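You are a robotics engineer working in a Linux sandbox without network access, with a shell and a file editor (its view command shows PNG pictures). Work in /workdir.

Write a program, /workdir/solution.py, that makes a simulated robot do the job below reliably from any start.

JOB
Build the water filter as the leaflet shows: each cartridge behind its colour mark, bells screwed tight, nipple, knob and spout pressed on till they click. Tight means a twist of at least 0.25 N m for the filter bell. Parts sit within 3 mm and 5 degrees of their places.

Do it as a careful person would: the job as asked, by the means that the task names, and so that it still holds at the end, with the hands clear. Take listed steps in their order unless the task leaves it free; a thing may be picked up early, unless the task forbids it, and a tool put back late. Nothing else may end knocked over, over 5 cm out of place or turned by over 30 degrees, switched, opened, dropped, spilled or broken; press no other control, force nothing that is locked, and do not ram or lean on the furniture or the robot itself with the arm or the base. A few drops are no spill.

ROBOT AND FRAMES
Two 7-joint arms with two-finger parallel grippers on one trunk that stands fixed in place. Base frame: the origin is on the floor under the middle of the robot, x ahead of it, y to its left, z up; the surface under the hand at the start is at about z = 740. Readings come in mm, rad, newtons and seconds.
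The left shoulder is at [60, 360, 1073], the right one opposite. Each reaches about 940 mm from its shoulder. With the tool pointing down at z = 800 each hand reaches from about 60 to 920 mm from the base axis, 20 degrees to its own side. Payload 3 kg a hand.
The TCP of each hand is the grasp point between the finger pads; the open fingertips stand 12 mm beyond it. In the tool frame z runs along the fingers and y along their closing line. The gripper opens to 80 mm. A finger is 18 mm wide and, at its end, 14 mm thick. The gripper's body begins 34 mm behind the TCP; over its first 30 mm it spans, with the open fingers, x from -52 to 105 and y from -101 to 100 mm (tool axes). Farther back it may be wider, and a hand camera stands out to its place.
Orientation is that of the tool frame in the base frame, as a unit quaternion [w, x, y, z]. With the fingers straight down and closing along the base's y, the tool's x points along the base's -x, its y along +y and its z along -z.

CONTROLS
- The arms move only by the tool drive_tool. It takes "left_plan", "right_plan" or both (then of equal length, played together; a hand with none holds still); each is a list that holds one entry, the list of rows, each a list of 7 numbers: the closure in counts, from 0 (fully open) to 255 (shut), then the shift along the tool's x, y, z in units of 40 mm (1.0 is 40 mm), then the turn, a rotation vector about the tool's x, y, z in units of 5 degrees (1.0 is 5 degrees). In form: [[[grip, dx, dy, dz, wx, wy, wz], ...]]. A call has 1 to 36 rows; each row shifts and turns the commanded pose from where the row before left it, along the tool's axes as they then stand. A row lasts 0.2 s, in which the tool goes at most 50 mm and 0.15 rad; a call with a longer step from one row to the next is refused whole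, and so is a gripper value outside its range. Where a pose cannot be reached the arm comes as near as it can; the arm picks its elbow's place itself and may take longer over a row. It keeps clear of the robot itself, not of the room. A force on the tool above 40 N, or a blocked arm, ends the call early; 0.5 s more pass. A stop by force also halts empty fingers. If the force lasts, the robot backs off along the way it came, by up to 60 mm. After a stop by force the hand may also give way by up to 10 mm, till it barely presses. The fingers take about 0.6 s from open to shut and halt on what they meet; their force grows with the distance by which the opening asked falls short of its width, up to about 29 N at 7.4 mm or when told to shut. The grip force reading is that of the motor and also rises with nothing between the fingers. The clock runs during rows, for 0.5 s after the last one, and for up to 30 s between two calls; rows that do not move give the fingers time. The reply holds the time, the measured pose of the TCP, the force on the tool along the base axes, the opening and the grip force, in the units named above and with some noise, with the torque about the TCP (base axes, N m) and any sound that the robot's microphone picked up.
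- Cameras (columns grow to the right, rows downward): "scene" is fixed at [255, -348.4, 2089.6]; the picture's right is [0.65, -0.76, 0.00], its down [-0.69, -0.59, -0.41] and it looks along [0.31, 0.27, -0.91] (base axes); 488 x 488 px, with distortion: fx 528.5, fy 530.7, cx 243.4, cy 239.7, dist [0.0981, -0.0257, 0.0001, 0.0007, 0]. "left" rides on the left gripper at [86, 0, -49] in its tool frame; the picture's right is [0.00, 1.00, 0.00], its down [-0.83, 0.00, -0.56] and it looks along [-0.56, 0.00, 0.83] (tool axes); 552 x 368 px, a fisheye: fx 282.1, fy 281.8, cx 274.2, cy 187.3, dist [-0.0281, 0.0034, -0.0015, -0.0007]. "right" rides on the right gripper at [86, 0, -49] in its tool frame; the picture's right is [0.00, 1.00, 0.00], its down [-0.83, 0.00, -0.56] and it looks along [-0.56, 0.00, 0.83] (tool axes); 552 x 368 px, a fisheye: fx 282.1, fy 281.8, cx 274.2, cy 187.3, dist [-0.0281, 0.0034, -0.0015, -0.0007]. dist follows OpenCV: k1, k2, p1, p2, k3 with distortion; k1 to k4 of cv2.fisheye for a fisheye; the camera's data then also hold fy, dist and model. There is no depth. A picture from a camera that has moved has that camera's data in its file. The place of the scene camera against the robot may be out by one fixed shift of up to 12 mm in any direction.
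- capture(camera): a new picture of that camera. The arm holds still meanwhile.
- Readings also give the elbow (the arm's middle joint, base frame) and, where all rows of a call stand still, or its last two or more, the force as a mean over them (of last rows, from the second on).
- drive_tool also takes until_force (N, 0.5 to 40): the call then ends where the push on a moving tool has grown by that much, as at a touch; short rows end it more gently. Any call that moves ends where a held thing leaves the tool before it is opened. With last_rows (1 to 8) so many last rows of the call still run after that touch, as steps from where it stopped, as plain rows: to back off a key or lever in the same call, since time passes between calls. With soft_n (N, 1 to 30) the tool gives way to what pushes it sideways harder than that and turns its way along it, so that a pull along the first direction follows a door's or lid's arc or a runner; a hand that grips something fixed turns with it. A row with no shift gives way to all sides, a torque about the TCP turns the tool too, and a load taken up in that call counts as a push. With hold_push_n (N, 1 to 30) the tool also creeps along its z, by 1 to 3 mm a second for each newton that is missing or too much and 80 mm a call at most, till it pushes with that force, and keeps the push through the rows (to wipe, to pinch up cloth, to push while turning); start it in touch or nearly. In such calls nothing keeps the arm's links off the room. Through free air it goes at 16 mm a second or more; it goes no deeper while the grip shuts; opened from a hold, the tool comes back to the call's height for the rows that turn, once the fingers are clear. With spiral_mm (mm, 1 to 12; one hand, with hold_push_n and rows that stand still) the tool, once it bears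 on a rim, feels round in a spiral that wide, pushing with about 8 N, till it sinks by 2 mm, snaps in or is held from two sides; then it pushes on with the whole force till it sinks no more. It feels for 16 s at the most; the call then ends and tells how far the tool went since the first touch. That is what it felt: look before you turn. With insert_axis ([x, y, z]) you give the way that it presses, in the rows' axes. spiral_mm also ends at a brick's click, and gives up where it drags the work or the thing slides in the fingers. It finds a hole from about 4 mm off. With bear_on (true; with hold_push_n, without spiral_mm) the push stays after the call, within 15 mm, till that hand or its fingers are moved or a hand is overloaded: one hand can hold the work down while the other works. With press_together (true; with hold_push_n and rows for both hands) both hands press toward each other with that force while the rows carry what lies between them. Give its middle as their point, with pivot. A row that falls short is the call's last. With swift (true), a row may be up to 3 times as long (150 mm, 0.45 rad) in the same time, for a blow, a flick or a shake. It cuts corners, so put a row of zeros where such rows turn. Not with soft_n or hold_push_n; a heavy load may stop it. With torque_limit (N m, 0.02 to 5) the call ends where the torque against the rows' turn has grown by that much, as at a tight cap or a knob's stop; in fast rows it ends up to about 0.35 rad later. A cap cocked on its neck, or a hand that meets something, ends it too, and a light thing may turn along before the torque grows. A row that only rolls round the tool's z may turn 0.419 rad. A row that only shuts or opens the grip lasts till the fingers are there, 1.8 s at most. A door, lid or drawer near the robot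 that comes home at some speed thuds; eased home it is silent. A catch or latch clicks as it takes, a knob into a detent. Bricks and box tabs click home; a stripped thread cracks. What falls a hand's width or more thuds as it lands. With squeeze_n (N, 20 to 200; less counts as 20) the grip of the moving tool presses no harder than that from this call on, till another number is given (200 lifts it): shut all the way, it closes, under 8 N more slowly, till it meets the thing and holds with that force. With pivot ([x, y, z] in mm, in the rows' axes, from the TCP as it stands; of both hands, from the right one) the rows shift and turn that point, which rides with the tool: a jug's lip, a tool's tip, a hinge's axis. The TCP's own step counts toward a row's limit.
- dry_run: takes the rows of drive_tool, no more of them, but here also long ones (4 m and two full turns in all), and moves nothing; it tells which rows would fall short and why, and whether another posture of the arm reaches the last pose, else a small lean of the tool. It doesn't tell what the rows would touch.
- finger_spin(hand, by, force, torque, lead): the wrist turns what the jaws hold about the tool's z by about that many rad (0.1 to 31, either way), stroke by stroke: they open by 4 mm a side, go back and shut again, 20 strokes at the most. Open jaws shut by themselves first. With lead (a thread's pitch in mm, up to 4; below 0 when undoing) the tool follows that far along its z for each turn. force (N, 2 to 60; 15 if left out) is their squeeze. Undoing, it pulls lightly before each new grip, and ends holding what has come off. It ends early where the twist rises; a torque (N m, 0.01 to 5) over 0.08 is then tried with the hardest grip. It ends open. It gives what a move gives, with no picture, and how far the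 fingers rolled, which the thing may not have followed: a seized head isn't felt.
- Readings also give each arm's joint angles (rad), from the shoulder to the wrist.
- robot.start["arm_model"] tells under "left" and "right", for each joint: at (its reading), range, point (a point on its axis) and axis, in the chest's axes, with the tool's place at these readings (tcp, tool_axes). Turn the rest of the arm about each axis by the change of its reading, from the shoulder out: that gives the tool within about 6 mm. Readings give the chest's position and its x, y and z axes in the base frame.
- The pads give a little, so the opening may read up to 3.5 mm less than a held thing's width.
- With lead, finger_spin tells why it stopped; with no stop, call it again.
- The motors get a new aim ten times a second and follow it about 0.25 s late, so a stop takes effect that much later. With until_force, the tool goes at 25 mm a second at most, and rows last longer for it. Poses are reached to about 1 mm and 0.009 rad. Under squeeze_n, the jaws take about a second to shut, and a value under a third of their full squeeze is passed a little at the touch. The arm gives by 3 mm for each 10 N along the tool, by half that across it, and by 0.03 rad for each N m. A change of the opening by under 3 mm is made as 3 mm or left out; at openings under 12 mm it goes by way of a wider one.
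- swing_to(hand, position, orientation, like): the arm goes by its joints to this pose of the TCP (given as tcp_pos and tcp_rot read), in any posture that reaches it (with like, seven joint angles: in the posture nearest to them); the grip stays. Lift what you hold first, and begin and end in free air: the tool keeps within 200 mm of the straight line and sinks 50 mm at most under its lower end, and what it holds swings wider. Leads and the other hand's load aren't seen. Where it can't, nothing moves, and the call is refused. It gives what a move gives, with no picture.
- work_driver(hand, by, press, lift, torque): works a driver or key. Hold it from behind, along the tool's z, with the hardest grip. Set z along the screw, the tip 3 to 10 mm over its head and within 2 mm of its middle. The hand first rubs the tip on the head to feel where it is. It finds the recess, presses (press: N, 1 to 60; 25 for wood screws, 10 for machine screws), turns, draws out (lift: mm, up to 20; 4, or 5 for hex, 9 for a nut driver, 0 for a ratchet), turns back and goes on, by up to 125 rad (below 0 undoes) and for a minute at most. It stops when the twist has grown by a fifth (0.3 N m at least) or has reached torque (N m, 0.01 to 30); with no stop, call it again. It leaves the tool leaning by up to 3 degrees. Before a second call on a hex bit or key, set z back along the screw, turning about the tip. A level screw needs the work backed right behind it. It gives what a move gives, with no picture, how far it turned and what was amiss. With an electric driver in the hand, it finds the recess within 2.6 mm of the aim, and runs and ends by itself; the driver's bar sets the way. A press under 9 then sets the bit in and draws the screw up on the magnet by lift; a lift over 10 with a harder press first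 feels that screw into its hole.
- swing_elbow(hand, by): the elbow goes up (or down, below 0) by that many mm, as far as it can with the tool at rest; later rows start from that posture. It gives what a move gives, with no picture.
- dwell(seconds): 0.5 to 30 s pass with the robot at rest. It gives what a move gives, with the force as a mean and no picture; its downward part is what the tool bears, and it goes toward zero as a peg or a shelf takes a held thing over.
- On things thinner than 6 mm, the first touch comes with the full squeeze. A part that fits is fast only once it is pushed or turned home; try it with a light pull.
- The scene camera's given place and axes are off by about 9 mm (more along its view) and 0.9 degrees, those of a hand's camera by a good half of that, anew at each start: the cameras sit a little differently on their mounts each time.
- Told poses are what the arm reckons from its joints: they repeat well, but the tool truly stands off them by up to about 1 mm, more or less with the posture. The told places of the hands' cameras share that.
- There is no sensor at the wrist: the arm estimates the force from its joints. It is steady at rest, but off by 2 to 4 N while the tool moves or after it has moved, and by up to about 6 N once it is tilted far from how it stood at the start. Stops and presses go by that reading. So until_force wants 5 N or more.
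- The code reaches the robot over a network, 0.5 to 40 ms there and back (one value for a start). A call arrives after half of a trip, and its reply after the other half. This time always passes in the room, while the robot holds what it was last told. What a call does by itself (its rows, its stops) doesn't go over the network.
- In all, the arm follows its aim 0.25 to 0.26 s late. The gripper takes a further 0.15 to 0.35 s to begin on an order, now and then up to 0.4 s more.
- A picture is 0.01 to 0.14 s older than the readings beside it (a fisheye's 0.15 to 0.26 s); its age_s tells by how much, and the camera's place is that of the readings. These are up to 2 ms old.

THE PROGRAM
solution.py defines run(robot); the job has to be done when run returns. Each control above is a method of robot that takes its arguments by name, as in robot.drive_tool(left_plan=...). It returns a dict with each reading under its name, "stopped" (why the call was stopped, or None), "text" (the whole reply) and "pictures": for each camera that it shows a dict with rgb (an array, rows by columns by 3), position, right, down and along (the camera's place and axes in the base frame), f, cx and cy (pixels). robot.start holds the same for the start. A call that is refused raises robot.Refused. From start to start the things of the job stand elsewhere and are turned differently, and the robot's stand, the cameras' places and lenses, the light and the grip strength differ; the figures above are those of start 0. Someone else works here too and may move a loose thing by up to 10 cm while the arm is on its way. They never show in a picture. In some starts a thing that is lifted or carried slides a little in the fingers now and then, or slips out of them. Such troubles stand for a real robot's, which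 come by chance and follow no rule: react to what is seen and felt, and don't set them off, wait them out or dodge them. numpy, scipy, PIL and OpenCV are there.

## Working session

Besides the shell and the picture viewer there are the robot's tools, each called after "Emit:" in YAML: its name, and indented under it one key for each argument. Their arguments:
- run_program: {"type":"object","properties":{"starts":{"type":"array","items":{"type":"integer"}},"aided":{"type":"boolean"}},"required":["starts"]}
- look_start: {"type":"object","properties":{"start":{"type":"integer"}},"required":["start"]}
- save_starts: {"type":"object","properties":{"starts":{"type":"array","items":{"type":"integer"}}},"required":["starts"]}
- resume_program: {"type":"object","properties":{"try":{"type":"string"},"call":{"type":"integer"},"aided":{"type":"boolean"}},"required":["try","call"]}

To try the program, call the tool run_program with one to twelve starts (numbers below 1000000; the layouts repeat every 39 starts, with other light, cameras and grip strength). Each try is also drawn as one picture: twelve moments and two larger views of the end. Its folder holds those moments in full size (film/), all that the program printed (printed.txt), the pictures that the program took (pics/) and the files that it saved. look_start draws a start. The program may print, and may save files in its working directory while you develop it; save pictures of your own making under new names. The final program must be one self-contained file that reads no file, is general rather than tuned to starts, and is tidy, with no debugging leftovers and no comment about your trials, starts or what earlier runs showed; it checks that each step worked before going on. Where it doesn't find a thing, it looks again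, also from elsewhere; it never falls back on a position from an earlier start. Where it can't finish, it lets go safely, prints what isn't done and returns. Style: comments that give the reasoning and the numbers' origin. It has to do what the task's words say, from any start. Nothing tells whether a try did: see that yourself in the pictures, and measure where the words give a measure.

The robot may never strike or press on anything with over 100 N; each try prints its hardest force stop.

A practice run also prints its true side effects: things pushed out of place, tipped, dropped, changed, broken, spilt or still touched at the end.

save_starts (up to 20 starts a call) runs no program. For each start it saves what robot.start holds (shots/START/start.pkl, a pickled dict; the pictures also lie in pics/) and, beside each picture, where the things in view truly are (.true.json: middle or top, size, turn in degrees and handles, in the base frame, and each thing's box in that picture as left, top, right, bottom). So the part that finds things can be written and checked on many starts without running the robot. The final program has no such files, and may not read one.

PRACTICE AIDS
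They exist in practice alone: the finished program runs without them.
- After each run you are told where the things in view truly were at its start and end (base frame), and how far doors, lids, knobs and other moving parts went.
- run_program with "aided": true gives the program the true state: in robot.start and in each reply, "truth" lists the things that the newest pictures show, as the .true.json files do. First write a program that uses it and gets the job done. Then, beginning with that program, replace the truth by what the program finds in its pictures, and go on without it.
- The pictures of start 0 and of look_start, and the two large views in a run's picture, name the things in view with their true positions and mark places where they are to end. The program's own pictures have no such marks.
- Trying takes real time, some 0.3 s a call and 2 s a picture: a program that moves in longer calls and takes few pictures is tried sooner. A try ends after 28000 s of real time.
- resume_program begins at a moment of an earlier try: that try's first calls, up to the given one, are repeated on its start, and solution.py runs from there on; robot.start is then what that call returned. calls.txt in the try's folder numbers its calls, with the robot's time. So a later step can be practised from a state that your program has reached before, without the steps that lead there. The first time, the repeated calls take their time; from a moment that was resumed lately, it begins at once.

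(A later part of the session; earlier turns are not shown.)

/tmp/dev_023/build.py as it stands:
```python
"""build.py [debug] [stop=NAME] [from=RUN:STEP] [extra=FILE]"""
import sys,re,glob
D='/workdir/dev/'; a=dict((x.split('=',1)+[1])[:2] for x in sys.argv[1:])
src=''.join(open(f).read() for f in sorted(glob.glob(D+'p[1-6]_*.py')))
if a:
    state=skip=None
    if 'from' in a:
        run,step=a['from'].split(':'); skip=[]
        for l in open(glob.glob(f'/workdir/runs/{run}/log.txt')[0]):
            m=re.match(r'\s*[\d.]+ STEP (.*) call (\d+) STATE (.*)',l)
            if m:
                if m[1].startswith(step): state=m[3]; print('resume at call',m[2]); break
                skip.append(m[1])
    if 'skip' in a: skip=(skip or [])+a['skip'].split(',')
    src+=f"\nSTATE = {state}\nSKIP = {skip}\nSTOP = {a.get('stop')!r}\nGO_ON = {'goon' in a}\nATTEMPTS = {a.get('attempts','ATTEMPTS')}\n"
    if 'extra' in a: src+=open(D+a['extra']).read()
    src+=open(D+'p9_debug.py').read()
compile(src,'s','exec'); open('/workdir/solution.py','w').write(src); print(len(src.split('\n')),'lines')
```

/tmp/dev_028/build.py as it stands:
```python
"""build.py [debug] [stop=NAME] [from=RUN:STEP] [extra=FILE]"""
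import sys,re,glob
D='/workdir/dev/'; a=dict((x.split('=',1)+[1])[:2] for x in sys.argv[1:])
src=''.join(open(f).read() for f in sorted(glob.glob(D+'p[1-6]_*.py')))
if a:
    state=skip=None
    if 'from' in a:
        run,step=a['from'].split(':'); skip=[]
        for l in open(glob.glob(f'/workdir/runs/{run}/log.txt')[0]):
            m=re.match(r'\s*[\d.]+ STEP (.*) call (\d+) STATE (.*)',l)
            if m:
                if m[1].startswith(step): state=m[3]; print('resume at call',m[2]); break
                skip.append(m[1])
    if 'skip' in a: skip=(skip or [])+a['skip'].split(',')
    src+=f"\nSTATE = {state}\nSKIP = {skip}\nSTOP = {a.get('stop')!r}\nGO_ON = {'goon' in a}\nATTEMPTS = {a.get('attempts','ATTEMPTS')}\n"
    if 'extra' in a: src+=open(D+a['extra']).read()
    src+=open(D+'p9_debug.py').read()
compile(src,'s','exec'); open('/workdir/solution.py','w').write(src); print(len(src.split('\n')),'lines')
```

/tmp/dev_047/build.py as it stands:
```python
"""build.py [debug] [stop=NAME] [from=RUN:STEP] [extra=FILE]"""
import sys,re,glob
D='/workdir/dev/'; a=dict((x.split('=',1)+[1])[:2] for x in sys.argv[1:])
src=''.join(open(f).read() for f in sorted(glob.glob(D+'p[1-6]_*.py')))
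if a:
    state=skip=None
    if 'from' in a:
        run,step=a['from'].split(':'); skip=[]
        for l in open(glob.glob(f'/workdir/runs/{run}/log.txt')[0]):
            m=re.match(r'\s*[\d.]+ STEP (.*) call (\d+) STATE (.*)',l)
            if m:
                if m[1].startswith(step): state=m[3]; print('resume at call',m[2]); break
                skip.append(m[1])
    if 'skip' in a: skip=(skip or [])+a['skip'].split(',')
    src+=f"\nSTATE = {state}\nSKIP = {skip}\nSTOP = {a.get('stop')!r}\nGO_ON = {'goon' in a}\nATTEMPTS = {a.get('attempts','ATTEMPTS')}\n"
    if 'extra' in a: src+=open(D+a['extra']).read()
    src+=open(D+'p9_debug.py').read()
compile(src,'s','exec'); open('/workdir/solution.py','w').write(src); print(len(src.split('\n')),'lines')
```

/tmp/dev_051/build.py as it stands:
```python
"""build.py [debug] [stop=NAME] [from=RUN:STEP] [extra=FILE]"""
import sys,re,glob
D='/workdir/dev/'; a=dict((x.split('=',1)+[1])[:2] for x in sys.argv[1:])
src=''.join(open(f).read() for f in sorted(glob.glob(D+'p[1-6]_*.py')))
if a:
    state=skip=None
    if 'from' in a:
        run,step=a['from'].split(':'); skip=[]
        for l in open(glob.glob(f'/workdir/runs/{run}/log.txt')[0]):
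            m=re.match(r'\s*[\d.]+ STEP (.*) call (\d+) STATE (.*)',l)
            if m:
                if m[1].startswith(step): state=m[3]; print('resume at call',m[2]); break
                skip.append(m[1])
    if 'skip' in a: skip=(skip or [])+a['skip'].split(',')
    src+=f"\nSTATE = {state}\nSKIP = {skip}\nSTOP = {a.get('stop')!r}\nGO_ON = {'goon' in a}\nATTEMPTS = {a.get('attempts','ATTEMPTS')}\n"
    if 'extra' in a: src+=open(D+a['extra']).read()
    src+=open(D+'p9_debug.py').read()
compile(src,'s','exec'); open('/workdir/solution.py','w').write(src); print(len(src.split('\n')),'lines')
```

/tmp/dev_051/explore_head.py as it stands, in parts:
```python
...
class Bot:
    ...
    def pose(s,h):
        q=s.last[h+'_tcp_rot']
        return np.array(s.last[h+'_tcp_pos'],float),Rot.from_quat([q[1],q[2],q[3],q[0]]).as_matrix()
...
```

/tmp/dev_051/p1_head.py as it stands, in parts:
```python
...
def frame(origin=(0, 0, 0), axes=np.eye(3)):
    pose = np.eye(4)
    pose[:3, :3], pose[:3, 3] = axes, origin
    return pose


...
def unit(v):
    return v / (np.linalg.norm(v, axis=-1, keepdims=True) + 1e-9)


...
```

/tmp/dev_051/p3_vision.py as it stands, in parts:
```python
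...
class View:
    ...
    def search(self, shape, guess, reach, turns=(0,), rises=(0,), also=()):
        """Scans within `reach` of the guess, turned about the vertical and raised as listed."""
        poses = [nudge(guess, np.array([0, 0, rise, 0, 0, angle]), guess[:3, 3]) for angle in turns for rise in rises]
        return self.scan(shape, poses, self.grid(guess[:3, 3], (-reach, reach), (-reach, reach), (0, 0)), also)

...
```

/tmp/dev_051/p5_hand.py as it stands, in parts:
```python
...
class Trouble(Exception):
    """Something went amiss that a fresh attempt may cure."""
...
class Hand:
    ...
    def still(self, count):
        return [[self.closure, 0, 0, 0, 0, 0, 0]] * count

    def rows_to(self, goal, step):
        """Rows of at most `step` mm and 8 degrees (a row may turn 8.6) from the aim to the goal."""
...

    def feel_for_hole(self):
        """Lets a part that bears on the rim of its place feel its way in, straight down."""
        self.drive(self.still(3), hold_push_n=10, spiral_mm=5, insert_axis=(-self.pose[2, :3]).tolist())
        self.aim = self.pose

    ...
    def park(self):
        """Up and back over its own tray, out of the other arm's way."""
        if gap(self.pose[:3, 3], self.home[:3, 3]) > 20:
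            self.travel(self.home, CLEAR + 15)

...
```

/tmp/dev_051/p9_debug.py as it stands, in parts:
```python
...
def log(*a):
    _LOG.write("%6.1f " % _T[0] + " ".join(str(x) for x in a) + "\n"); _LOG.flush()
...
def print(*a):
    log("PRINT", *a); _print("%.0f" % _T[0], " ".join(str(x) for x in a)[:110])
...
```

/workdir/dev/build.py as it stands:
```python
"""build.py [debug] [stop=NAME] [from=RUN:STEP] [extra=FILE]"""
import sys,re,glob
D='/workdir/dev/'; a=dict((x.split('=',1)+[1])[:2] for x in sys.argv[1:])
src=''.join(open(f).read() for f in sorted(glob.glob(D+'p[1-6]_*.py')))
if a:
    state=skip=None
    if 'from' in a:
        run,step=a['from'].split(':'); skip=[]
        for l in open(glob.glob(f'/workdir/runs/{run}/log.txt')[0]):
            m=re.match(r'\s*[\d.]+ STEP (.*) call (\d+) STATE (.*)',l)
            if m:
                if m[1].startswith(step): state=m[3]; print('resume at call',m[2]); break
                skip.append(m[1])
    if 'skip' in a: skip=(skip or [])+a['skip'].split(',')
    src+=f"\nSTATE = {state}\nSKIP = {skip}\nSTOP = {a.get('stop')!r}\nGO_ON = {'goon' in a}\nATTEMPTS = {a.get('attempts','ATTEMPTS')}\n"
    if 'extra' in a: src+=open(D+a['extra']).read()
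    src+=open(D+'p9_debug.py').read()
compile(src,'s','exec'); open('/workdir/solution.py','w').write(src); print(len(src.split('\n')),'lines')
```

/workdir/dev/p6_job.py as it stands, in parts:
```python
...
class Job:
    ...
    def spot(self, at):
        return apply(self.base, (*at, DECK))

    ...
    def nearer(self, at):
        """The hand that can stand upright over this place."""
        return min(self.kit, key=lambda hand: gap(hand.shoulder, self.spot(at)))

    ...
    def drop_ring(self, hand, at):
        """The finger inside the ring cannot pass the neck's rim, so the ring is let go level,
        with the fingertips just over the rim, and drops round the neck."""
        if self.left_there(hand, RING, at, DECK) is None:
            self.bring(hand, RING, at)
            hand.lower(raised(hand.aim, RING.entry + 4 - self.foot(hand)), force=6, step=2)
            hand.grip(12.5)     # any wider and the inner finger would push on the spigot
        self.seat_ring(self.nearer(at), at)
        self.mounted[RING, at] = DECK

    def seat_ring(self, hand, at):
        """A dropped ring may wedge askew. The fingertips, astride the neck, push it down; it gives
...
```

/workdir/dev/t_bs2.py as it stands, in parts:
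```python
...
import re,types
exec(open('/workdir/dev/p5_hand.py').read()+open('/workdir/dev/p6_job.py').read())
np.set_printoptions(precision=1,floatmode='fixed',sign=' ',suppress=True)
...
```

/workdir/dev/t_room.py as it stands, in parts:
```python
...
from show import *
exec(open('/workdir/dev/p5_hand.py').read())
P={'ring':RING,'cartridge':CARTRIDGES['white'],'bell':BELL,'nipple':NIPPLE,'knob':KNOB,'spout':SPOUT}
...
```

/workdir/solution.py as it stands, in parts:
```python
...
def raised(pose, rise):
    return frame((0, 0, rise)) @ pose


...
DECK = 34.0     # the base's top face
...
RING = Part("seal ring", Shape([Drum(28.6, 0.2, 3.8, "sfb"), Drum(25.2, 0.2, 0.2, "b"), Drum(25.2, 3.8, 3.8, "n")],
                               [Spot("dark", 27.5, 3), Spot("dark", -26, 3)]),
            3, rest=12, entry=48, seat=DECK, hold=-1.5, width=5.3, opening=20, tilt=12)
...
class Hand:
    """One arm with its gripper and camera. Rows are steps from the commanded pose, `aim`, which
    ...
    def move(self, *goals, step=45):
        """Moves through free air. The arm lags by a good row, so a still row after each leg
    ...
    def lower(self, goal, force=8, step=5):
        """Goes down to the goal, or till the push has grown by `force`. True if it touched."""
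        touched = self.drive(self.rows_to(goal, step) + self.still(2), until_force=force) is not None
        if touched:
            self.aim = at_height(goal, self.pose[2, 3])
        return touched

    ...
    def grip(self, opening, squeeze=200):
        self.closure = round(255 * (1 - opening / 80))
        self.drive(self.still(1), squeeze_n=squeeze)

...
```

Emit:
resume_program:
  try: "051_start1106"
  call: 81
  aided: true

```text
start 1106: the program ran to its end; ended at 152 s after 15 calls; force stops 0; side effects: none; picture: runs/053_start1106/film.png
truly, at the start (base frame, mm): filter base middle [666.0, -32.0, 769.0], turned -91.0 degrees; seal ring middle [612.0, 390.0, 754.0], turned -102.0 degrees; sediment cartridge middle [778.0, 265.0, 792.0], turned -102.0 degrees; seal ring middle [594.0, 304.0, 754.0], turned -102.0 degrees; carbon cartridge middle [760.0, 179.0, 792.0], turned -102.0 degrees; seal ring middle [576.0, 218.0, 754.0], turned -102.0 degrees; ceramic cartridge middle [796.0, 351.0, 792.0], turned -102.0 degrees; filter bell middle [763.0, -238.0, 804.0], turned -89.0 degrees; filter bell middle [765.0, -326.0, 804.0], turned -89.0 degrees; filter bell middle [768.0, -414.0, 804.0], turned -89.0 degrees; hose nipple middle [675.0, 216.0, 770.0], turned -102.0 degrees; swan spout middle [612.0, -381.0, 817.0], turned 1.0 degrees; tap knob middle [589.0, -260.0, 755.0], turned -89.0 degrees; aluminium tray middle [690.0, 284.0, 749.0], turned -102.0 degrees; baking tray middle [680.0, -328.0, 749.0], turned -89.0 degrees
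truly, at the end (base frame, mm): filter base middle [677.0, -35.0, 769.0], turned -90.0 degrees; seal ring middle [701.0, -35.0, 784.0], turned -141.0 degrees; sediment cartridge middle [778.0, 265.0, 792.0], turned -102.0 degrees; seal ring middle [594.0, 304.0, 754.0], turned -102.0 degrees; carbon cartridge middle [760.0, 179.0, 792.0], turned -102.0 degrees; seal ring middle [701.0, -121.0, 776.0], turned -137.0 degrees; ceramic cartridge middle [796.0, 351.0, 792.0], turned -102.0 degrees; filter bell middle [763.0, -238.0, 804.0], turned -89.0 degrees; filter bell middle [765.0, -326.0, 804.0], turned -89.0 degrees; filter bell middle [768.0, -414.0, 804.0], turned -89.0 degrees; hose nipple middle [675.0, 216.0, 770.0], turned -102.0 degrees; swan spout middle [612.0, -381.0, 817.0], turned 1.0 degrees; tap knob middle [589.0, -260.0, 755.0], turned -89.0 degrees; filter leaflet middle [956.0, -34.0, 873.0], turned -90.0 degrees; baking tray middle [680.0, -328.0, 749.0], turned -89.0 degrees; aluminium tray middle [690.0, 284.0, 749.0], turned -102.0 degrees
start 141.4 [673.2 -52.9 802.9] F [0.05, 1.07, 0.87] M [-0.24, 0.23, 0.27] o 11.9 g 0.1 None [([666.0, -32.0, 769.0], 0), ([691.0, -32.0, 784.0], 16), ([689.0, -119.0, 776.0], 0)]
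pic None [673.2 -52.9 802.9] F None M None o 11.9 g None None [([666.0, -32.0, 769.0], 0), ([691.0, -32.0, 784.0], 16), ([689.0, -119.0, 776.0], 0)]
up 142.8 [673.1 -52.7 803.3] F [1.08, -1.35, -4.28] M [-0.32, 0.26, 0.24] o 11.9 g 0.2 None [([666.0, -32.0, 769.0], 0), ([691.0, -32.0, 784.0], 16), ([689.0, -119.0, 776.0], 0)]
up 144.2 [672.8 -52.6 804.1] F [2.12, -1.89, -7.24] M [-0.35, 0.27, 0.22] o 11.9 g 0.2 None [([666.0, -32.0, 769.0], 0), ([691.0, -32.0, 784.0], 17), ([689.0, -119.0, 776.0], 0)]
up 145.5 [673.9 -51.7 807.4] F [-0.64, 1.46, -14.11] M [-0.28, 0.29, 0.16] o 12.5 g 0.1 None [([667.0, -30.0, 770.0], 1), ([692.0, -31.0, 787.0], 19), ([690.0, -117.0, 777.0], 1)]
up 146.9 [674.4 -52.1 812.3] F [-0.53, 1.1, -15.66] M [-0.29, 0.28, 0.1] o 12.5 g 0.1 None [([668.0, -31.0, 773.0], 4), ([692.0, -31.0, 793.0], 16), ([692.0, -118.0, 782.0], 4)]
up 148.3 [673.9 -52.4 818. ] F [-0.58, 1.61, -14.96] M [-0.32, 0.19, 0.03] o 12.5 g 0.1 None [([670.0, -31.0, 777.0], 8), ([692.0, -31.0, 800.0], 13), ([695.0, -117.0, 788.0], 8)]
up 149.9 [674.2 -53.1 828.5] F [0.16, 1.43, -15.55] M [-0.43, 0.14, -0.04] o 12.5 g 0.1 None [([673.0, -32.0, 784.0], 16), ([692.0, -31.0, 812.0], 10), ([699.0, -117.0, 797.0], 16)]
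up 151.5 [673.4 -52.1 842.4] F [-0.43, 0.91, -0.68] M [-0.05, 0.09, 0.1] o 12.5 g 0.1 None [([677.0, -35.0, 769.0], 0), ([701.0, -35.0, 784.0], 16), ([701.0, -121.0, 776.0], 0)]
```

```bash
cd /workdir; ls runs/053_start1106/pics; python3 - <<'E'
import cv2,numpy as np,glob
fs=sorted(glob.glob('runs/053_start1106/pics/*_left.png'))[-8:]
ims=[]
for f in fs:
    im=cv2.imread(f)[::-1,::-1][0:170,130:400]; im=(255*(im/255.)**.55).astype(np.uint8); ims.append(cv2.resize(im,None,fx=2.2,fy=2.2,interpolation=cv2.INTER_CUBIC))
ims=[ims[i] for i in (0,2,3,5,6,7)]
cv2.imwrite('v/a.png',np.vstack([np.hstack(ims[:3]),np.hstack(ims[3:])]))
E
grep -h -A8 "fit ring" runs/043_start1088/log.txt | head -0; for r in runs/043_start10*; do python3 - $r <<'E'
import sys,re
L=open(sys.argv[1]+'/log.txt').read().split('\n')
for i,l in enumerate(L):
    m=re.search(r' o (1[0-3]\.\d) g',l)
    if m and ' l [' in l and ' o 1' not in L[i-1] and 'STEP' not in L[i-1] and float(re.search(r' o ([\d.]+) g',L[i-1])[1] if ' o ' in L[i-1] else 99)<7:
        f=lambda l:(re.search(r'\[([^\]]*)\]',l)[1].split()[2],re.search(r'tl\d+',l)[0],re.search(r'F (\[[^\]]*\])',l)[1],re.search(r' o ([\d.]+) g ([\d.]+)',l).groups(),'TOUCH' in l)
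        print(sys.argv[1][-4:],f(L[i-1]),f(l))
E
done
```

```text
103_left.json
103_left.png
105_left.json
105_left.png
107_left.json
107_left.png
109_left.json
109_left.png
111_left.json
111_left.png
114_left.json
114_left.png
116_left.json
116_left.png
118_left.json
118_left.png
1088 ('803.3', 'tl12', '[-2.0, -1.02, -2.4]', ('5.3', '21.9'), False) ('803.3', 'tl13', '[-2.82, -3.3, -2.47]', ('11.9', '0.0'), False)
1088 ('801.6', 'tl9', '[-1.12, -1.15, -2.14]', ('5.3', '17.5'), False) ('801.7', 'tl8', '[-1.01, -2.69, -2.17]', ('11.9', '0.1'), False)
1088 ('802.2', 'tl13', '[-0.89, -0.46, -0.94]', ('5.6', '22.5'), False) ('802.4', 'tl13', '[-0.89, 1.56, -1.59]', ('12.2', '0.1'), False)
1089 ('804.5', 'tl12', '[0.35, -0.13, 1.16]', ('5.6', '21.1'), False) ('804.5', 'tl12', '[-0.01, 0.21, 1.35]', ('12.4', '0.0'), False)
1089 ('802.2', 'tl14', '[-1.53, -1.35, 2.21]', ('5.4', '21.2'), False) ('802.4', 'tl14', '[-1.47, -2.8, 2.64]', ('12.0', '0.0'), False)
1089 ('802.2', 'tl11', '[0.77, -0.01, 0.62]', ('5.6', '21.3'), False) ('802.1', 'tl11', '[-0.27, -0.93, 0.97]', ('12.2', '0.0'), False)
1090 ('802.5', 'tl15', '[0.58, -1.52, -0.31]', ('5.7', '17.9'), False) ('802.4', 'tl15', '[2.75, 0.96, -0.77]', ('12.2', '0.0'), False)
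1090 ('801.9', 'tl13', '[1.03, -0.28, 0.33]', ('5.3', '20.0'), False) ('802.3', 'tl13', '[0.02, -1.76, -0.16]', ('12.2', '0.1'), False)
1090 ('802.5', 'tl12', '[1.78, -1.67, -0.29]', ('5.3', '18.9'), False) ('802.6', 'tl12', '[0.29, -1.82, -1.01]', ('12.2', '0.0'), False)
1091 ('804.8', 'tl19', '[0.98, -1.67, 1.39]', ('4.6', '20.8'), False) ('804.9', 'tl19', '[1.3, 0.05, -0.76]', ('12.3', '0.0'), False)
1091 ('802.6', 'tl13', '[2.05, -1.86, -0.65]', ('5.1', '20.4'), False) ('802.7', 'tl12', '[0.64, -1.67, -1.41]', ('11.8', '0.0'), False)
1091 ('801.7', 'tl9', '[1.88, -2.57, -1.29]', ('5.3', '20.8'), False) ('801.8', 'tl9', '[1.44, -2.16, -0.96]', ('12.2', '0.1'), False)
1092 ('802.3', 'tl13', '[0.69, 0.69, 0.91]', ('5.5', '21.0'), False) ('802.5', 'tl13', '[1.21, 1.25, 1.54]', ('12.2', '0.1'), False)
1092 ('801.7', 'tl12', '[0.38, -0.44, 1.29]', ('5.5', '21.5'), False) ('801.9', 'tl12', '[-0.52, -0.82, 3.36]', ('12.2', '0.0'), False)
1092 ('801.7', 'tl12', '[-0.35, -0.72, 0.02]', ('5.5', '21.5'), False) ('802.2', 'tl12', '[-1.2, -0.46, 1.67]', ('12.0', '0.1'), False)
1093 ('803.1', 'tl11', '[-1.69, -0.46, 0.28]', ('5.4', '21.6'), False) ('803.', 'tl11', '[-2.13, -1.9, 0.58]', ('12.0', '0.1'), False)
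1093 ('802.4', 'tl12', '[-2.18, 1.07, 1.36]', ('5.4', '21.8'), False) ('802.6', 'tl12', '[0.03, 2.01, 3.08]', ('12.0', '0.1'), False)
1093 ('802.7', 'tl13', '[-3.35, -0.22, 2.0]', ('5.3', '22.1'), False) ('802.7', 'tl13', '[-3.08, -1.42, 3.05]', ('12.0', '0.1'), False)
1094 ('802.3', 'tl13', '[-0.63, 1.71, 3.62]', ('5.2', '21.1'), False) ('802.3', 'tl13', '[-1.01, 0.32, 4.03]', ('12.2', '0.1'), False)
1094 ('802.7', 'tl12', '[-0.01, 1.96, 1.23]', ('5.6', '21.1'), False) ('802.6', 'tl12', '[1.1, 3.64, 0.77]', ('12.2', '0.0'), False)
1094 ('802.5', 'tl12', '[-0.02, -0.05, 1.32]', ('5.2', '20.8'), False) ('803.1', 'tl12', '[-0.96, -0.76, 1.44]', ('11.9', '0.0'), False)
1095 ('802.3', 'tl14', '[0.24, 1.37, 0.32]', ('5.3', '16.9'), False) ('802.5', 'tl14', '[1.1, 2.97, 0.02]', ('12.0', '0.0'), False)
1095 ('804.6', 'tl14', '[-0.99, 2.51, -0.04]', ('4.8', '16.4'), False) ('804.7', 'tl14', '[-1.77, 1.25, -0.25]', ('12.4', '0.0'), False)
1095 ('803.9', 'tl8', '[-1.02, 1.32, 1.13]', ('5.3', '16.4'), False) ('803.9', 'tl8', '[-0.89, -0.06, 0.59]', ('12.2', '0.1'), False)
1096 ('805.', 'tl15', '[-0.86, -0.7, -0.14]', ('4.7', '19.3'), False) ('805.1', 'tl15', '[-1.99, -2.69, -0.28]', ('12.5', '0.1'), False)
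1096 ('801.8', 'tl12', '[-0.13, -0.98, -1.33]', ('5.5', '20.2'), False) ('802.1', 'tl12', '[0.53, 0.13, -1.0]', ('12.1', '0.1'), False)
1096 ('803.8', 'tl12', '[-0.67, -0.48, -0.23]', ('5.1', '19.7'), False) ('804.4', 'tl12', '[-1.82, -0.83, 1.13]', ('11.7', '0.1'), False)
1097 ('802.', 'tl12', '[1.01, 1.41, 1.03]', ('5.4', '20.6'), False) ('802.1', 'tl12', '[0.02, 0.73, 1.86]', ('12.2', '0.1'), False)
1097 ('801.9', 'tl12', '[-1.43, 2.96, 5.68]', ('5.4', '20.0'), False) ('801.8', 'tl12', '[-1.14, 0.77, 5.28]', ('12.2', '0.0'), False)
1097 ('802.', 'tl14', '[-0.41, 2.02, 1.72]', ('5.4', '20.0'), False) ('802.2', 'tl14', '[0.65, 3.75, 1.67]', ('11.9', '0.0'), False)
1098 ('801.9', 'tl13', '[-0.67, -0.61, -0.49]', ('5.4', '19.4'), False) ('802.1', 'tl13', '[0.51, 1.5, -0.47]', ('12.1', '0.0'), False)
1098 ('801.6', 'tl12', '[-2.15, 2.18, -1.29]', ('5.3', '18.6'), False) ('801.7', 'tl12', '[-3.96, -1.2, -0.7]', ('12.0', '0.0'), False)
1098 ('801.9', 'tl10', '[-0.24, -0.2, 0.09]', ('5.4', '19.0'), False) ('802.', 'tl10', '[-2.0, -1.12, -0.16]', ('12.1', '0.1'), False)
1099 ('802.4', 'tl11', '[0.75, 2.56, -0.62]', ('5.3', '19.0'), False) ('802.7', 'tl11', '[0.04, 0.83, 0.07]', ('12.1', '0.1'), False)
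1099 ('802.3', 'tl13', '[0.51, 0.55, -0.18]', ('5.5', '19.5'), False) ('802.2', 'tl13', '[1.84, 3.0, -0.59]', ('12.1', '0.1'), False)
1099 ('801.8', 'tl12', '[-0.31, 1.45, -0.12]', ('5.5', '18.2'), False) ('802.', 'tl12', '[-1.6, 0.01, 0.79]', ('12.1', '0.0'), False)
```

View /workdir/v/a.png

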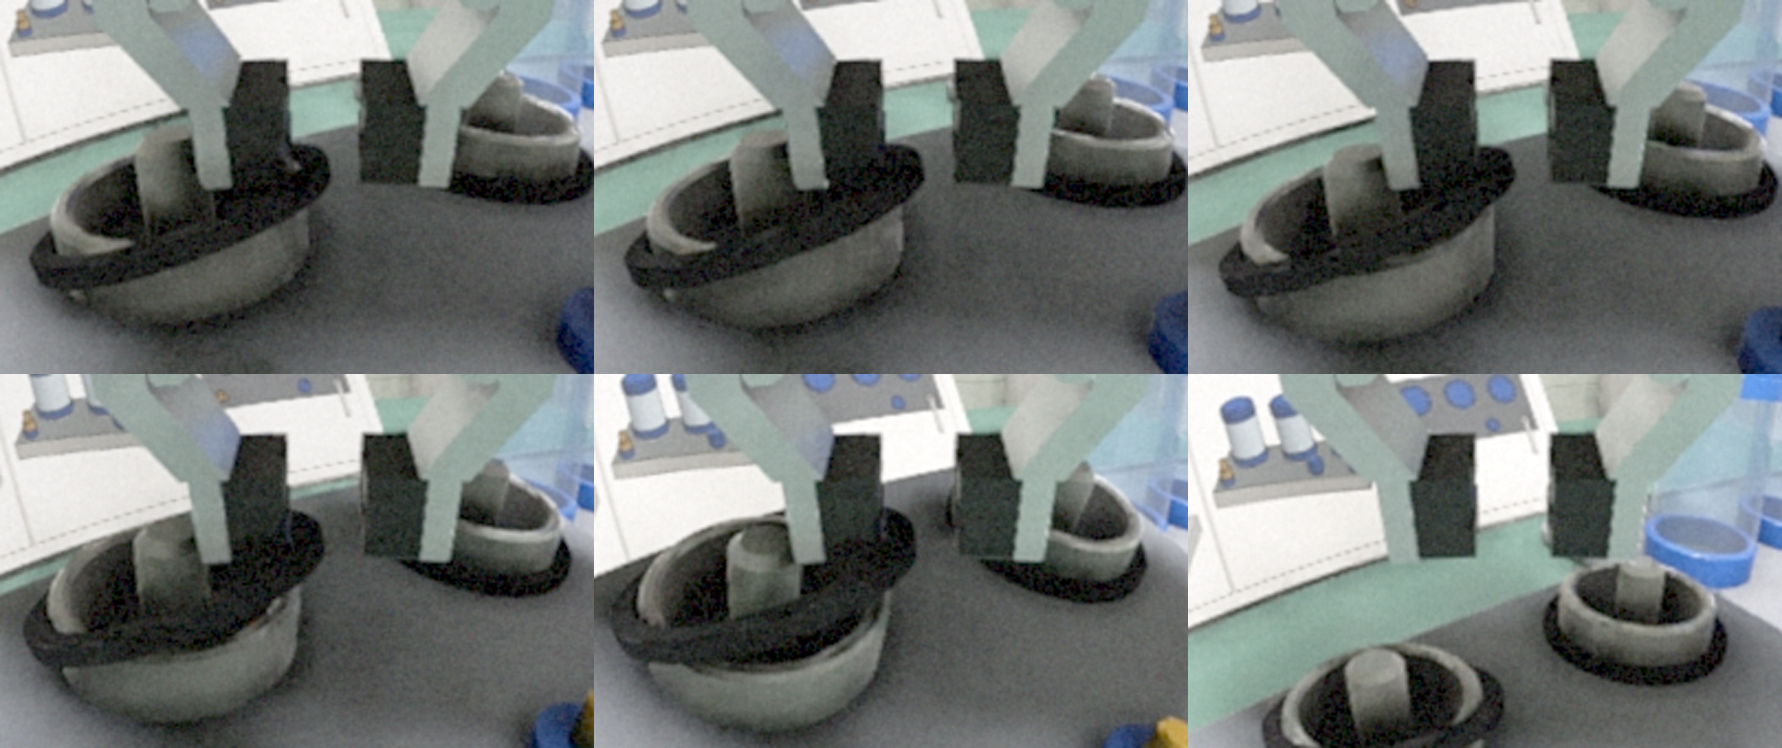

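```bash
cd /workdir; cat > dev/probe1.py <<'E'

np.set_printoptions(suppress=True, precision=1, linewidth=200)
def run(robot):
    h = Hand(robot, "left"); h.closure = round(255 * (1 - 12.5 / 80))
    def show(tag):
        r = robot.capture(camera="left")
        print(tag, h.pose[:3, 3], "Fz", h.push, "o", h.opening,
              [(t["centre"], t["tilt"]) for t in r.get("truth", []) if ("ring" in t["name"] or "base" in t["name"]) and -60 < t["centre"][1] < 100])
    show("start")
    for _ in range(3):
        low = h.aim
        caught = h.lower(raised(low, 12), force=6, step=2); show("lift %s" % caught)
        if not caught: break
        h.aim = h.pose; h.move(low); show("back")
        h.grip(0, squeeze=20); show("shut")
        h.grip(12.5); show("open")
    h.move(raised(h.aim, 25), step=5); show("up")
E
cat dev/p[1-5]_*.py dev/probe1.py > solution.py
```

```text
(no output)
```

Emit:
resume_program:
  try: "051_start1106"
  call: 81
  aided: true

```text
start 1106: the program ran to its end; ended at 156 s after 21 calls; force stops 1, the hardest at 40 N; side effects: none; picture: runs/054_start1106/film.png
truly, at the start (base frame, mm): filter base middle [666.0, -32.0, 769.0], turned -91.0 degrees; seal ring middle [612.0, 390.0, 754.0], turned -102.0 degrees; sediment cartridge middle [778.0, 265.0, 792.0], turned -102.0 degrees; seal ring middle [594.0, 304.0, 754.0], turned -102.0 degrees; carbon cartridge middle [760.0, 179.0, 792.0], turned -102.0 degrees; seal ring middle [576.0, 218.0, 754.0], turned -102.0 degrees; ceramic cartridge middle [796.0, 351.0, 792.0], turned -102.0 degrees; filter bell middle [763.0, -238.0, 804.0], turned -89.0 degrees; filter bell middle [765.0, -326.0, 804.0], turned -89.0 degrees; filter bell middle [768.0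, -414.0, 804.0], turned -89.0 degrees; hose nipple middle [675.0, 216.0, 770.0], turned -102.0 degrees; swan spout middle [612.0, -381.0, 817.0], turned 1.0 degrees; tap knob middle [589.0, -260.0, 755.0], turned -89.0 degrees; aluminium tray middle [690.0, 284.0, 749.0], turned -102.0 degrees; baking tray middle [680.0, -328.0, 749.0], turned -89.0 degrees
truly, at the end (base frame, mm): filter base middle [666.0, -32.0, 769.0], turned -91.0 degrees; seal ring middle [690.0, -33.0, 776.0], turned -116.0 degrees; sediment cartridge middle [778.0, 265.0, 792.0], turned -102.0 degrees; seal ring middle [594.0, 304.0, 754.0], turned -102.0 degrees; carbon cartridge middle [760.0, 179.0, 792.0], turned -102.0 degrees; seal ring middle [688.0, -119.0, 776.0], turned -137.0 degrees; ceramic cartridge middle [796.0, 351.0, 792.0], turned -102.0 degrees; filter bell middle [763.0, -238.0, 804.0], turned -89.0 degrees; filter bell middle [765.0, -326.0, 804.0], turned -89.0 degrees; filter bell middle [768.0, -414.0, 804.0], turned -89.0 degrees; hose nipple middle [675.0, 216.0, 770.0], turned -102.0 degrees; swan spout middle [612.0, -381.0, 817.0], turned 1.0 degrees; tap knob middle [589.0, -260.0, 755.0], turned -89.0 degrees; filter leaflet middle [956.0, -34.0, 873.0], turned -90.0 degrees; baking tray middle [680.0, -328.0, 749.0], turned -89.0 degrees; aluminium tray middle [690.0, 284.0, 749.0], turned -102.0 degrees
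start [673.2 -52.9 802.9] Fz 0.87 o 11.9 [([666.0, -32.0, 769.0], 0), ([691.0, -32.0, 784.0], 16)]
lift True [673.1 -52.8 803.4] Fz 0.7 o 12.2 [([666.0, -32.0, 769.0], 0), ([691.0, -32.0, 784.0], 16)]
back [673.2 -52.7 803.4] Fz 1.98 o 11.9 [([666.0, -32.0, 769.0], 0), ([691.0, -32.0, 784.0], 16)]
shut [674.5 -52.2 802.4] Fz 0.57 o 4.1 [([666.0, -32.0, 769.0], 0), ([690.0, -32.0, 785.0], 10)]
open [673.4 -53.4 802.6] Fz -0.03 o 12.5 [([666.0, -32.0, 769.0], 0), ([690.0, -33.0, 776.0], 0)]
lift True [673.4 -51.8 810.7] Fz 2.6 o 13.0 [([666.0, -32.0, 769.0], 0), ([690.0, -33.0, 776.0], 0)]
back [673.5 -52.9 809.7] Fz 14.12 o 13.0 [([666.0, -32.0, 769.0], 0), ([690.0, -33.0, 776.0], 0)]
shut [672.3 -53.7 802. ] Fz 13.5 o 6.1 [([666.0, -32.0, 769.0], 0), ([690.0, -33.0, 776.0], 0)]
open [672.3 -53.6 802. ] Fz 2.43 o 12.2 [([666.0, -32.0, 769.0], 0), ([690.0, -33.0, 776.0], 0)]
lift False [672.5 -53.8 814.3] Fz 0.58 o 12.2 [([666.0, -32.0, 769.0], 0), ([690.0, -33.0, 776.0], 0)]
up [672.8 -53.6 839.5] Fz -1.86 o 12.2 [([666.0, -32.0, 769.0], 0), ([690.0, -33.0, 776.0], 0)]
```

```bash
cd /workdir; python3 - <<'E'
def sub(f,a,b):
    p='/workdir/dev/'+f; s=open(p).read(); assert s.count(a)==1,(f,a); open(p,'w').write(s.replace(a,b))
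sub('p5_hand.py','''    def feel_for_hole(self):''','''    def comes_free(self):
        """Lifts the hand by 10 mm. If something then pulls on it (the base would, with 15 N), it goes back."""
        low, idle = self.aim, self.push
        self.drive(self.rows_to(raised(low, 10), 4) + self.still(3))
        free = self.push > idle - 7
        if not free:
            self.drive(self.rows_to(low, 4) + self.still(1))
        return free

    def feel_for_hole(self):''')
sub('p6_job.py','''            hand.grip(12.5)     # any wider and the inner finger would push on the spigot
        self.seat_ring(self.nearer(at), at)
        self.mounted[RING, at] = DECK
''','''            self.let_ring_go(hand)
        self.seat_ring(self.nearer(at), at)
        self.mounted[RING, at] = DECK

    def let_ring_go(self, hand):
        """A ring that comes down on the neck's rim may wedge the inner finger against the spigot,
        and the hand would carry the base off. Closing the fingers again draws the ring off the rim."""
        for again in range(4):
            if again:
                hand.grip(0, squeeze=20)
            hand.grip(12.5)     # any wider and the inner finger would push on the spigot
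            if hand.comes_free():
                return
        raise Trouble("a finger is caught in the ring")
''')
E
cat dev/x_off.py; cat dev/x_drop.py; cat > dev/probe1.py <<'E'

np.set_printoptions(suppress=True, precision=1, linewidth=200)
def run(robot):
    job = Job(robot); h = job.left; h.closure = round(255 * (1 - 12.5 / 80))
    _d = Hand.drive
    def drive(self, rows, **o):
        s = _d(self, rows, **o); r = robot.capture(camera="left")
        print(len(rows), h.pose[:3, 3], "Fz", h.push, "o", h.opening, s,
              [(t["centre"], t["tilt"]) for t in r.get("truth", []) if ("ring" in t["name"] or "base" in t["name"]) and -60 < t["centre"][1] < 100]); return s
    Hand.drive = drive
    job.let_ring_go(h); h.park()
E
cat dev/p[1-6]_*.py dev/probe1.py > solution.py
```

```text
_press = Job.press_on
def press_on(self, hand, part, at):
    _b = self.bring
    def bring(*a):
        _b(*a)
        ang = self.robot.start["left_tcp_pos"][0] * 7 + len(part.name)
        d = 3.2 if self.failures == 0 else 0
        log("OFFSET", d * np.cos(ang), d * np.sin(ang))
        hand.move(frame((d * np.cos(ang), d * np.sin(ang), 0)) @ hand.aim)
    self.bring = bring
    try: _press(self, hand, part, at)
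    finally: del self.bring
Job.press_on = press_on

_pick = Job.pick
_DROPPED = set()
def pick(self, hand, part, at, view, pose):
    _pick(self, hand, part, at, view, pose)
    if (part, at) not in _DROPPED:
        _DROPPED.add((part, at))
        hand.move(raised(hand.aim, 4))
        hand.grip(part.width + 7)
        hand.move(raised(hand.aim, 80))
        hand.grip(0)
        raise Trouble("fake drop")
Job.pick = pick
```

Emit:
resume_program:
  try: "051_start1106"
  call: 81
  aided: true

```text
start 1106: the program ran to its end; ended at 157 s after 14 calls; force stops 0; side effects: none; picture: runs/055_start1106/film.png
truly, at the start (base frame, mm): filter base middle [666.0, -32.0, 769.0], turned -91.0 degrees; seal ring middle [612.0, 390.0, 754.0], turned -102.0 degrees; sediment cartridge middle [778.0, 265.0, 792.0], turned -102.0 degrees; seal ring middle [594.0, 304.0, 754.0], turned -102.0 degrees; carbon cartridge middle [760.0, 179.0, 792.0], turned -102.0 degrees; seal ring middle [576.0, 218.0, 754.0], turned -102.0 degrees; ceramic cartridge middle [796.0, 351.0, 792.0], turned -102.0 degrees; filter bell middle [763.0, -238.0, 804.0], turned -89.0 degrees; filter bell middle [765.0, -326.0, 804.0], turned -89.0 degrees; filter bell middle [768.0, -414.0, 804.0], turned -89.0 degrees; hose nipple middle [675.0, 216.0, 770.0], turned -102.0 degrees; swan spout middle [612.0, -381.0, 817.0], turned 1.0 degrees; tap knob middle [589.0, -260.0, 755.0], turned -89.0 degrees; aluminium tray middle [690.0, 284.0, 749.0], turned -102.0 degrees; baking tray middle [680.0, -328.0, 749.0], turned -89.0 degrees
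truly, at the end (base frame, mm): filter base middle [667.0, -30.0, 769.0], turned -91.0 degrees; seal ring middle [690.0, -31.0, 776.0], turned -118.0 degrees; sediment cartridge middle [778.0, 265.0, 792.0], turned -102.0 degrees; seal ring middle [594.0, 304.0, 754.0], turned -102.0 degrees; carbon cartridge middle [760.0, 179.0, 792.0], turned -102.0 degrees; seal ring middle [690.0, -117.0, 776.0], turned -136.0 degrees; ceramic cartridge middle [796.0, 351.0, 792.0], turned -102.0 degrees; filter bell middle [763.0, -238.0, 804.0], turned -89.0 degrees; filter bell middle [765.0, -326.0, 804.0], turned -89.0 degrees; filter bell middle [768.0, -414.0, 804.0], turned -89.0 degrees; hose nipple middle [675.0, 216.0, 770.0], turned -102.0 degrees; swan spout middle [612.0, -381.0, 817.0], turned 1.0 degrees; tap knob middle [589.0, -260.0, 755.0], turned -89.0 degrees; baking tray middle [680.0, -328.0, 749.0], turned -89.0 degrees; aluminium tray middle [690.0, 284.0, 749.0], turned -102.0 degrees
1 [673.2 -52.9 802.9] Fz 0.25 o 11.9 None [([666.0, -32.0, 769.0], 0), ([691.0, -32.0, 784.0], 16)]
6 [673.4 -51.1 807.9] Fz -14.13 o 12.5 None [([667.0, -30.0, 770.0], 1), ([691.0, -30.0, 788.0], 18)]
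4 [673.6 -51.6 802.4] Fz 2.5 o 12.5 None [([667.0, -30.0, 769.0], 0), ([692.0, -30.0, 783.0], 15)]
1 [675.4 -50.6 802.3] Fz 2.07 o 3.8 None [([667.0, -30.0, 769.0], 0), ([691.0, -31.0, 784.0], 14)]
1 [675.1 -52.  802.5] Fz 1.46 o 12.5 None [([667.0, -30.0, 769.0], 0), ([690.0, -31.0, 776.0], 0)]
6 [673.3 -51.3 812.5] Fz -0.68 o 12.8 None [([667.0, -30.0, 769.0], 0), ([690.0, -31.0, 776.0], 0)]
17 [ 480.2  381.1 1059.9] Fz -0.19 o 12.8 None [([667.0, -30.0, 769.0], 0), ([690.0, -31.0, 776.0], 0)]
```

```bash
cd /workdir; cat > dev/x_wedge.py <<'E'

_bring = Job.bring
def bring(self, hand, part, at):
    _bring(self, hand, part, at)
    rng = np.random.default_rng(int(abs(self.robot.start["left_tcp_pos"][0]) * 10) + at[0] + 100)
    inward = unit((self.spot(at) - hand.pose[:3, 3]) * (1, 1, 0)); a, b = rng.uniform(0.3, 2.2), rng.uniform(-1.5, 1.5)
    log("OFFSET %.1f %.1f" % (a, b))
    hand.move(frame(a * inward + b * np.cross((0, 0, 1), inward)) @ hand.aim)
Job.bring = bring
_cf = Hand.comes_free
def cf(self):
    idle = self.push; f = _cf(self); log("FREE", f, idle, self.push)
    if not f: print("caught")
    return f
Hand.comes_free = cf
E
python3 dev/build.py debug extra=x_wedge.py "stop=cartridge"
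```

```text
1359 lines
```

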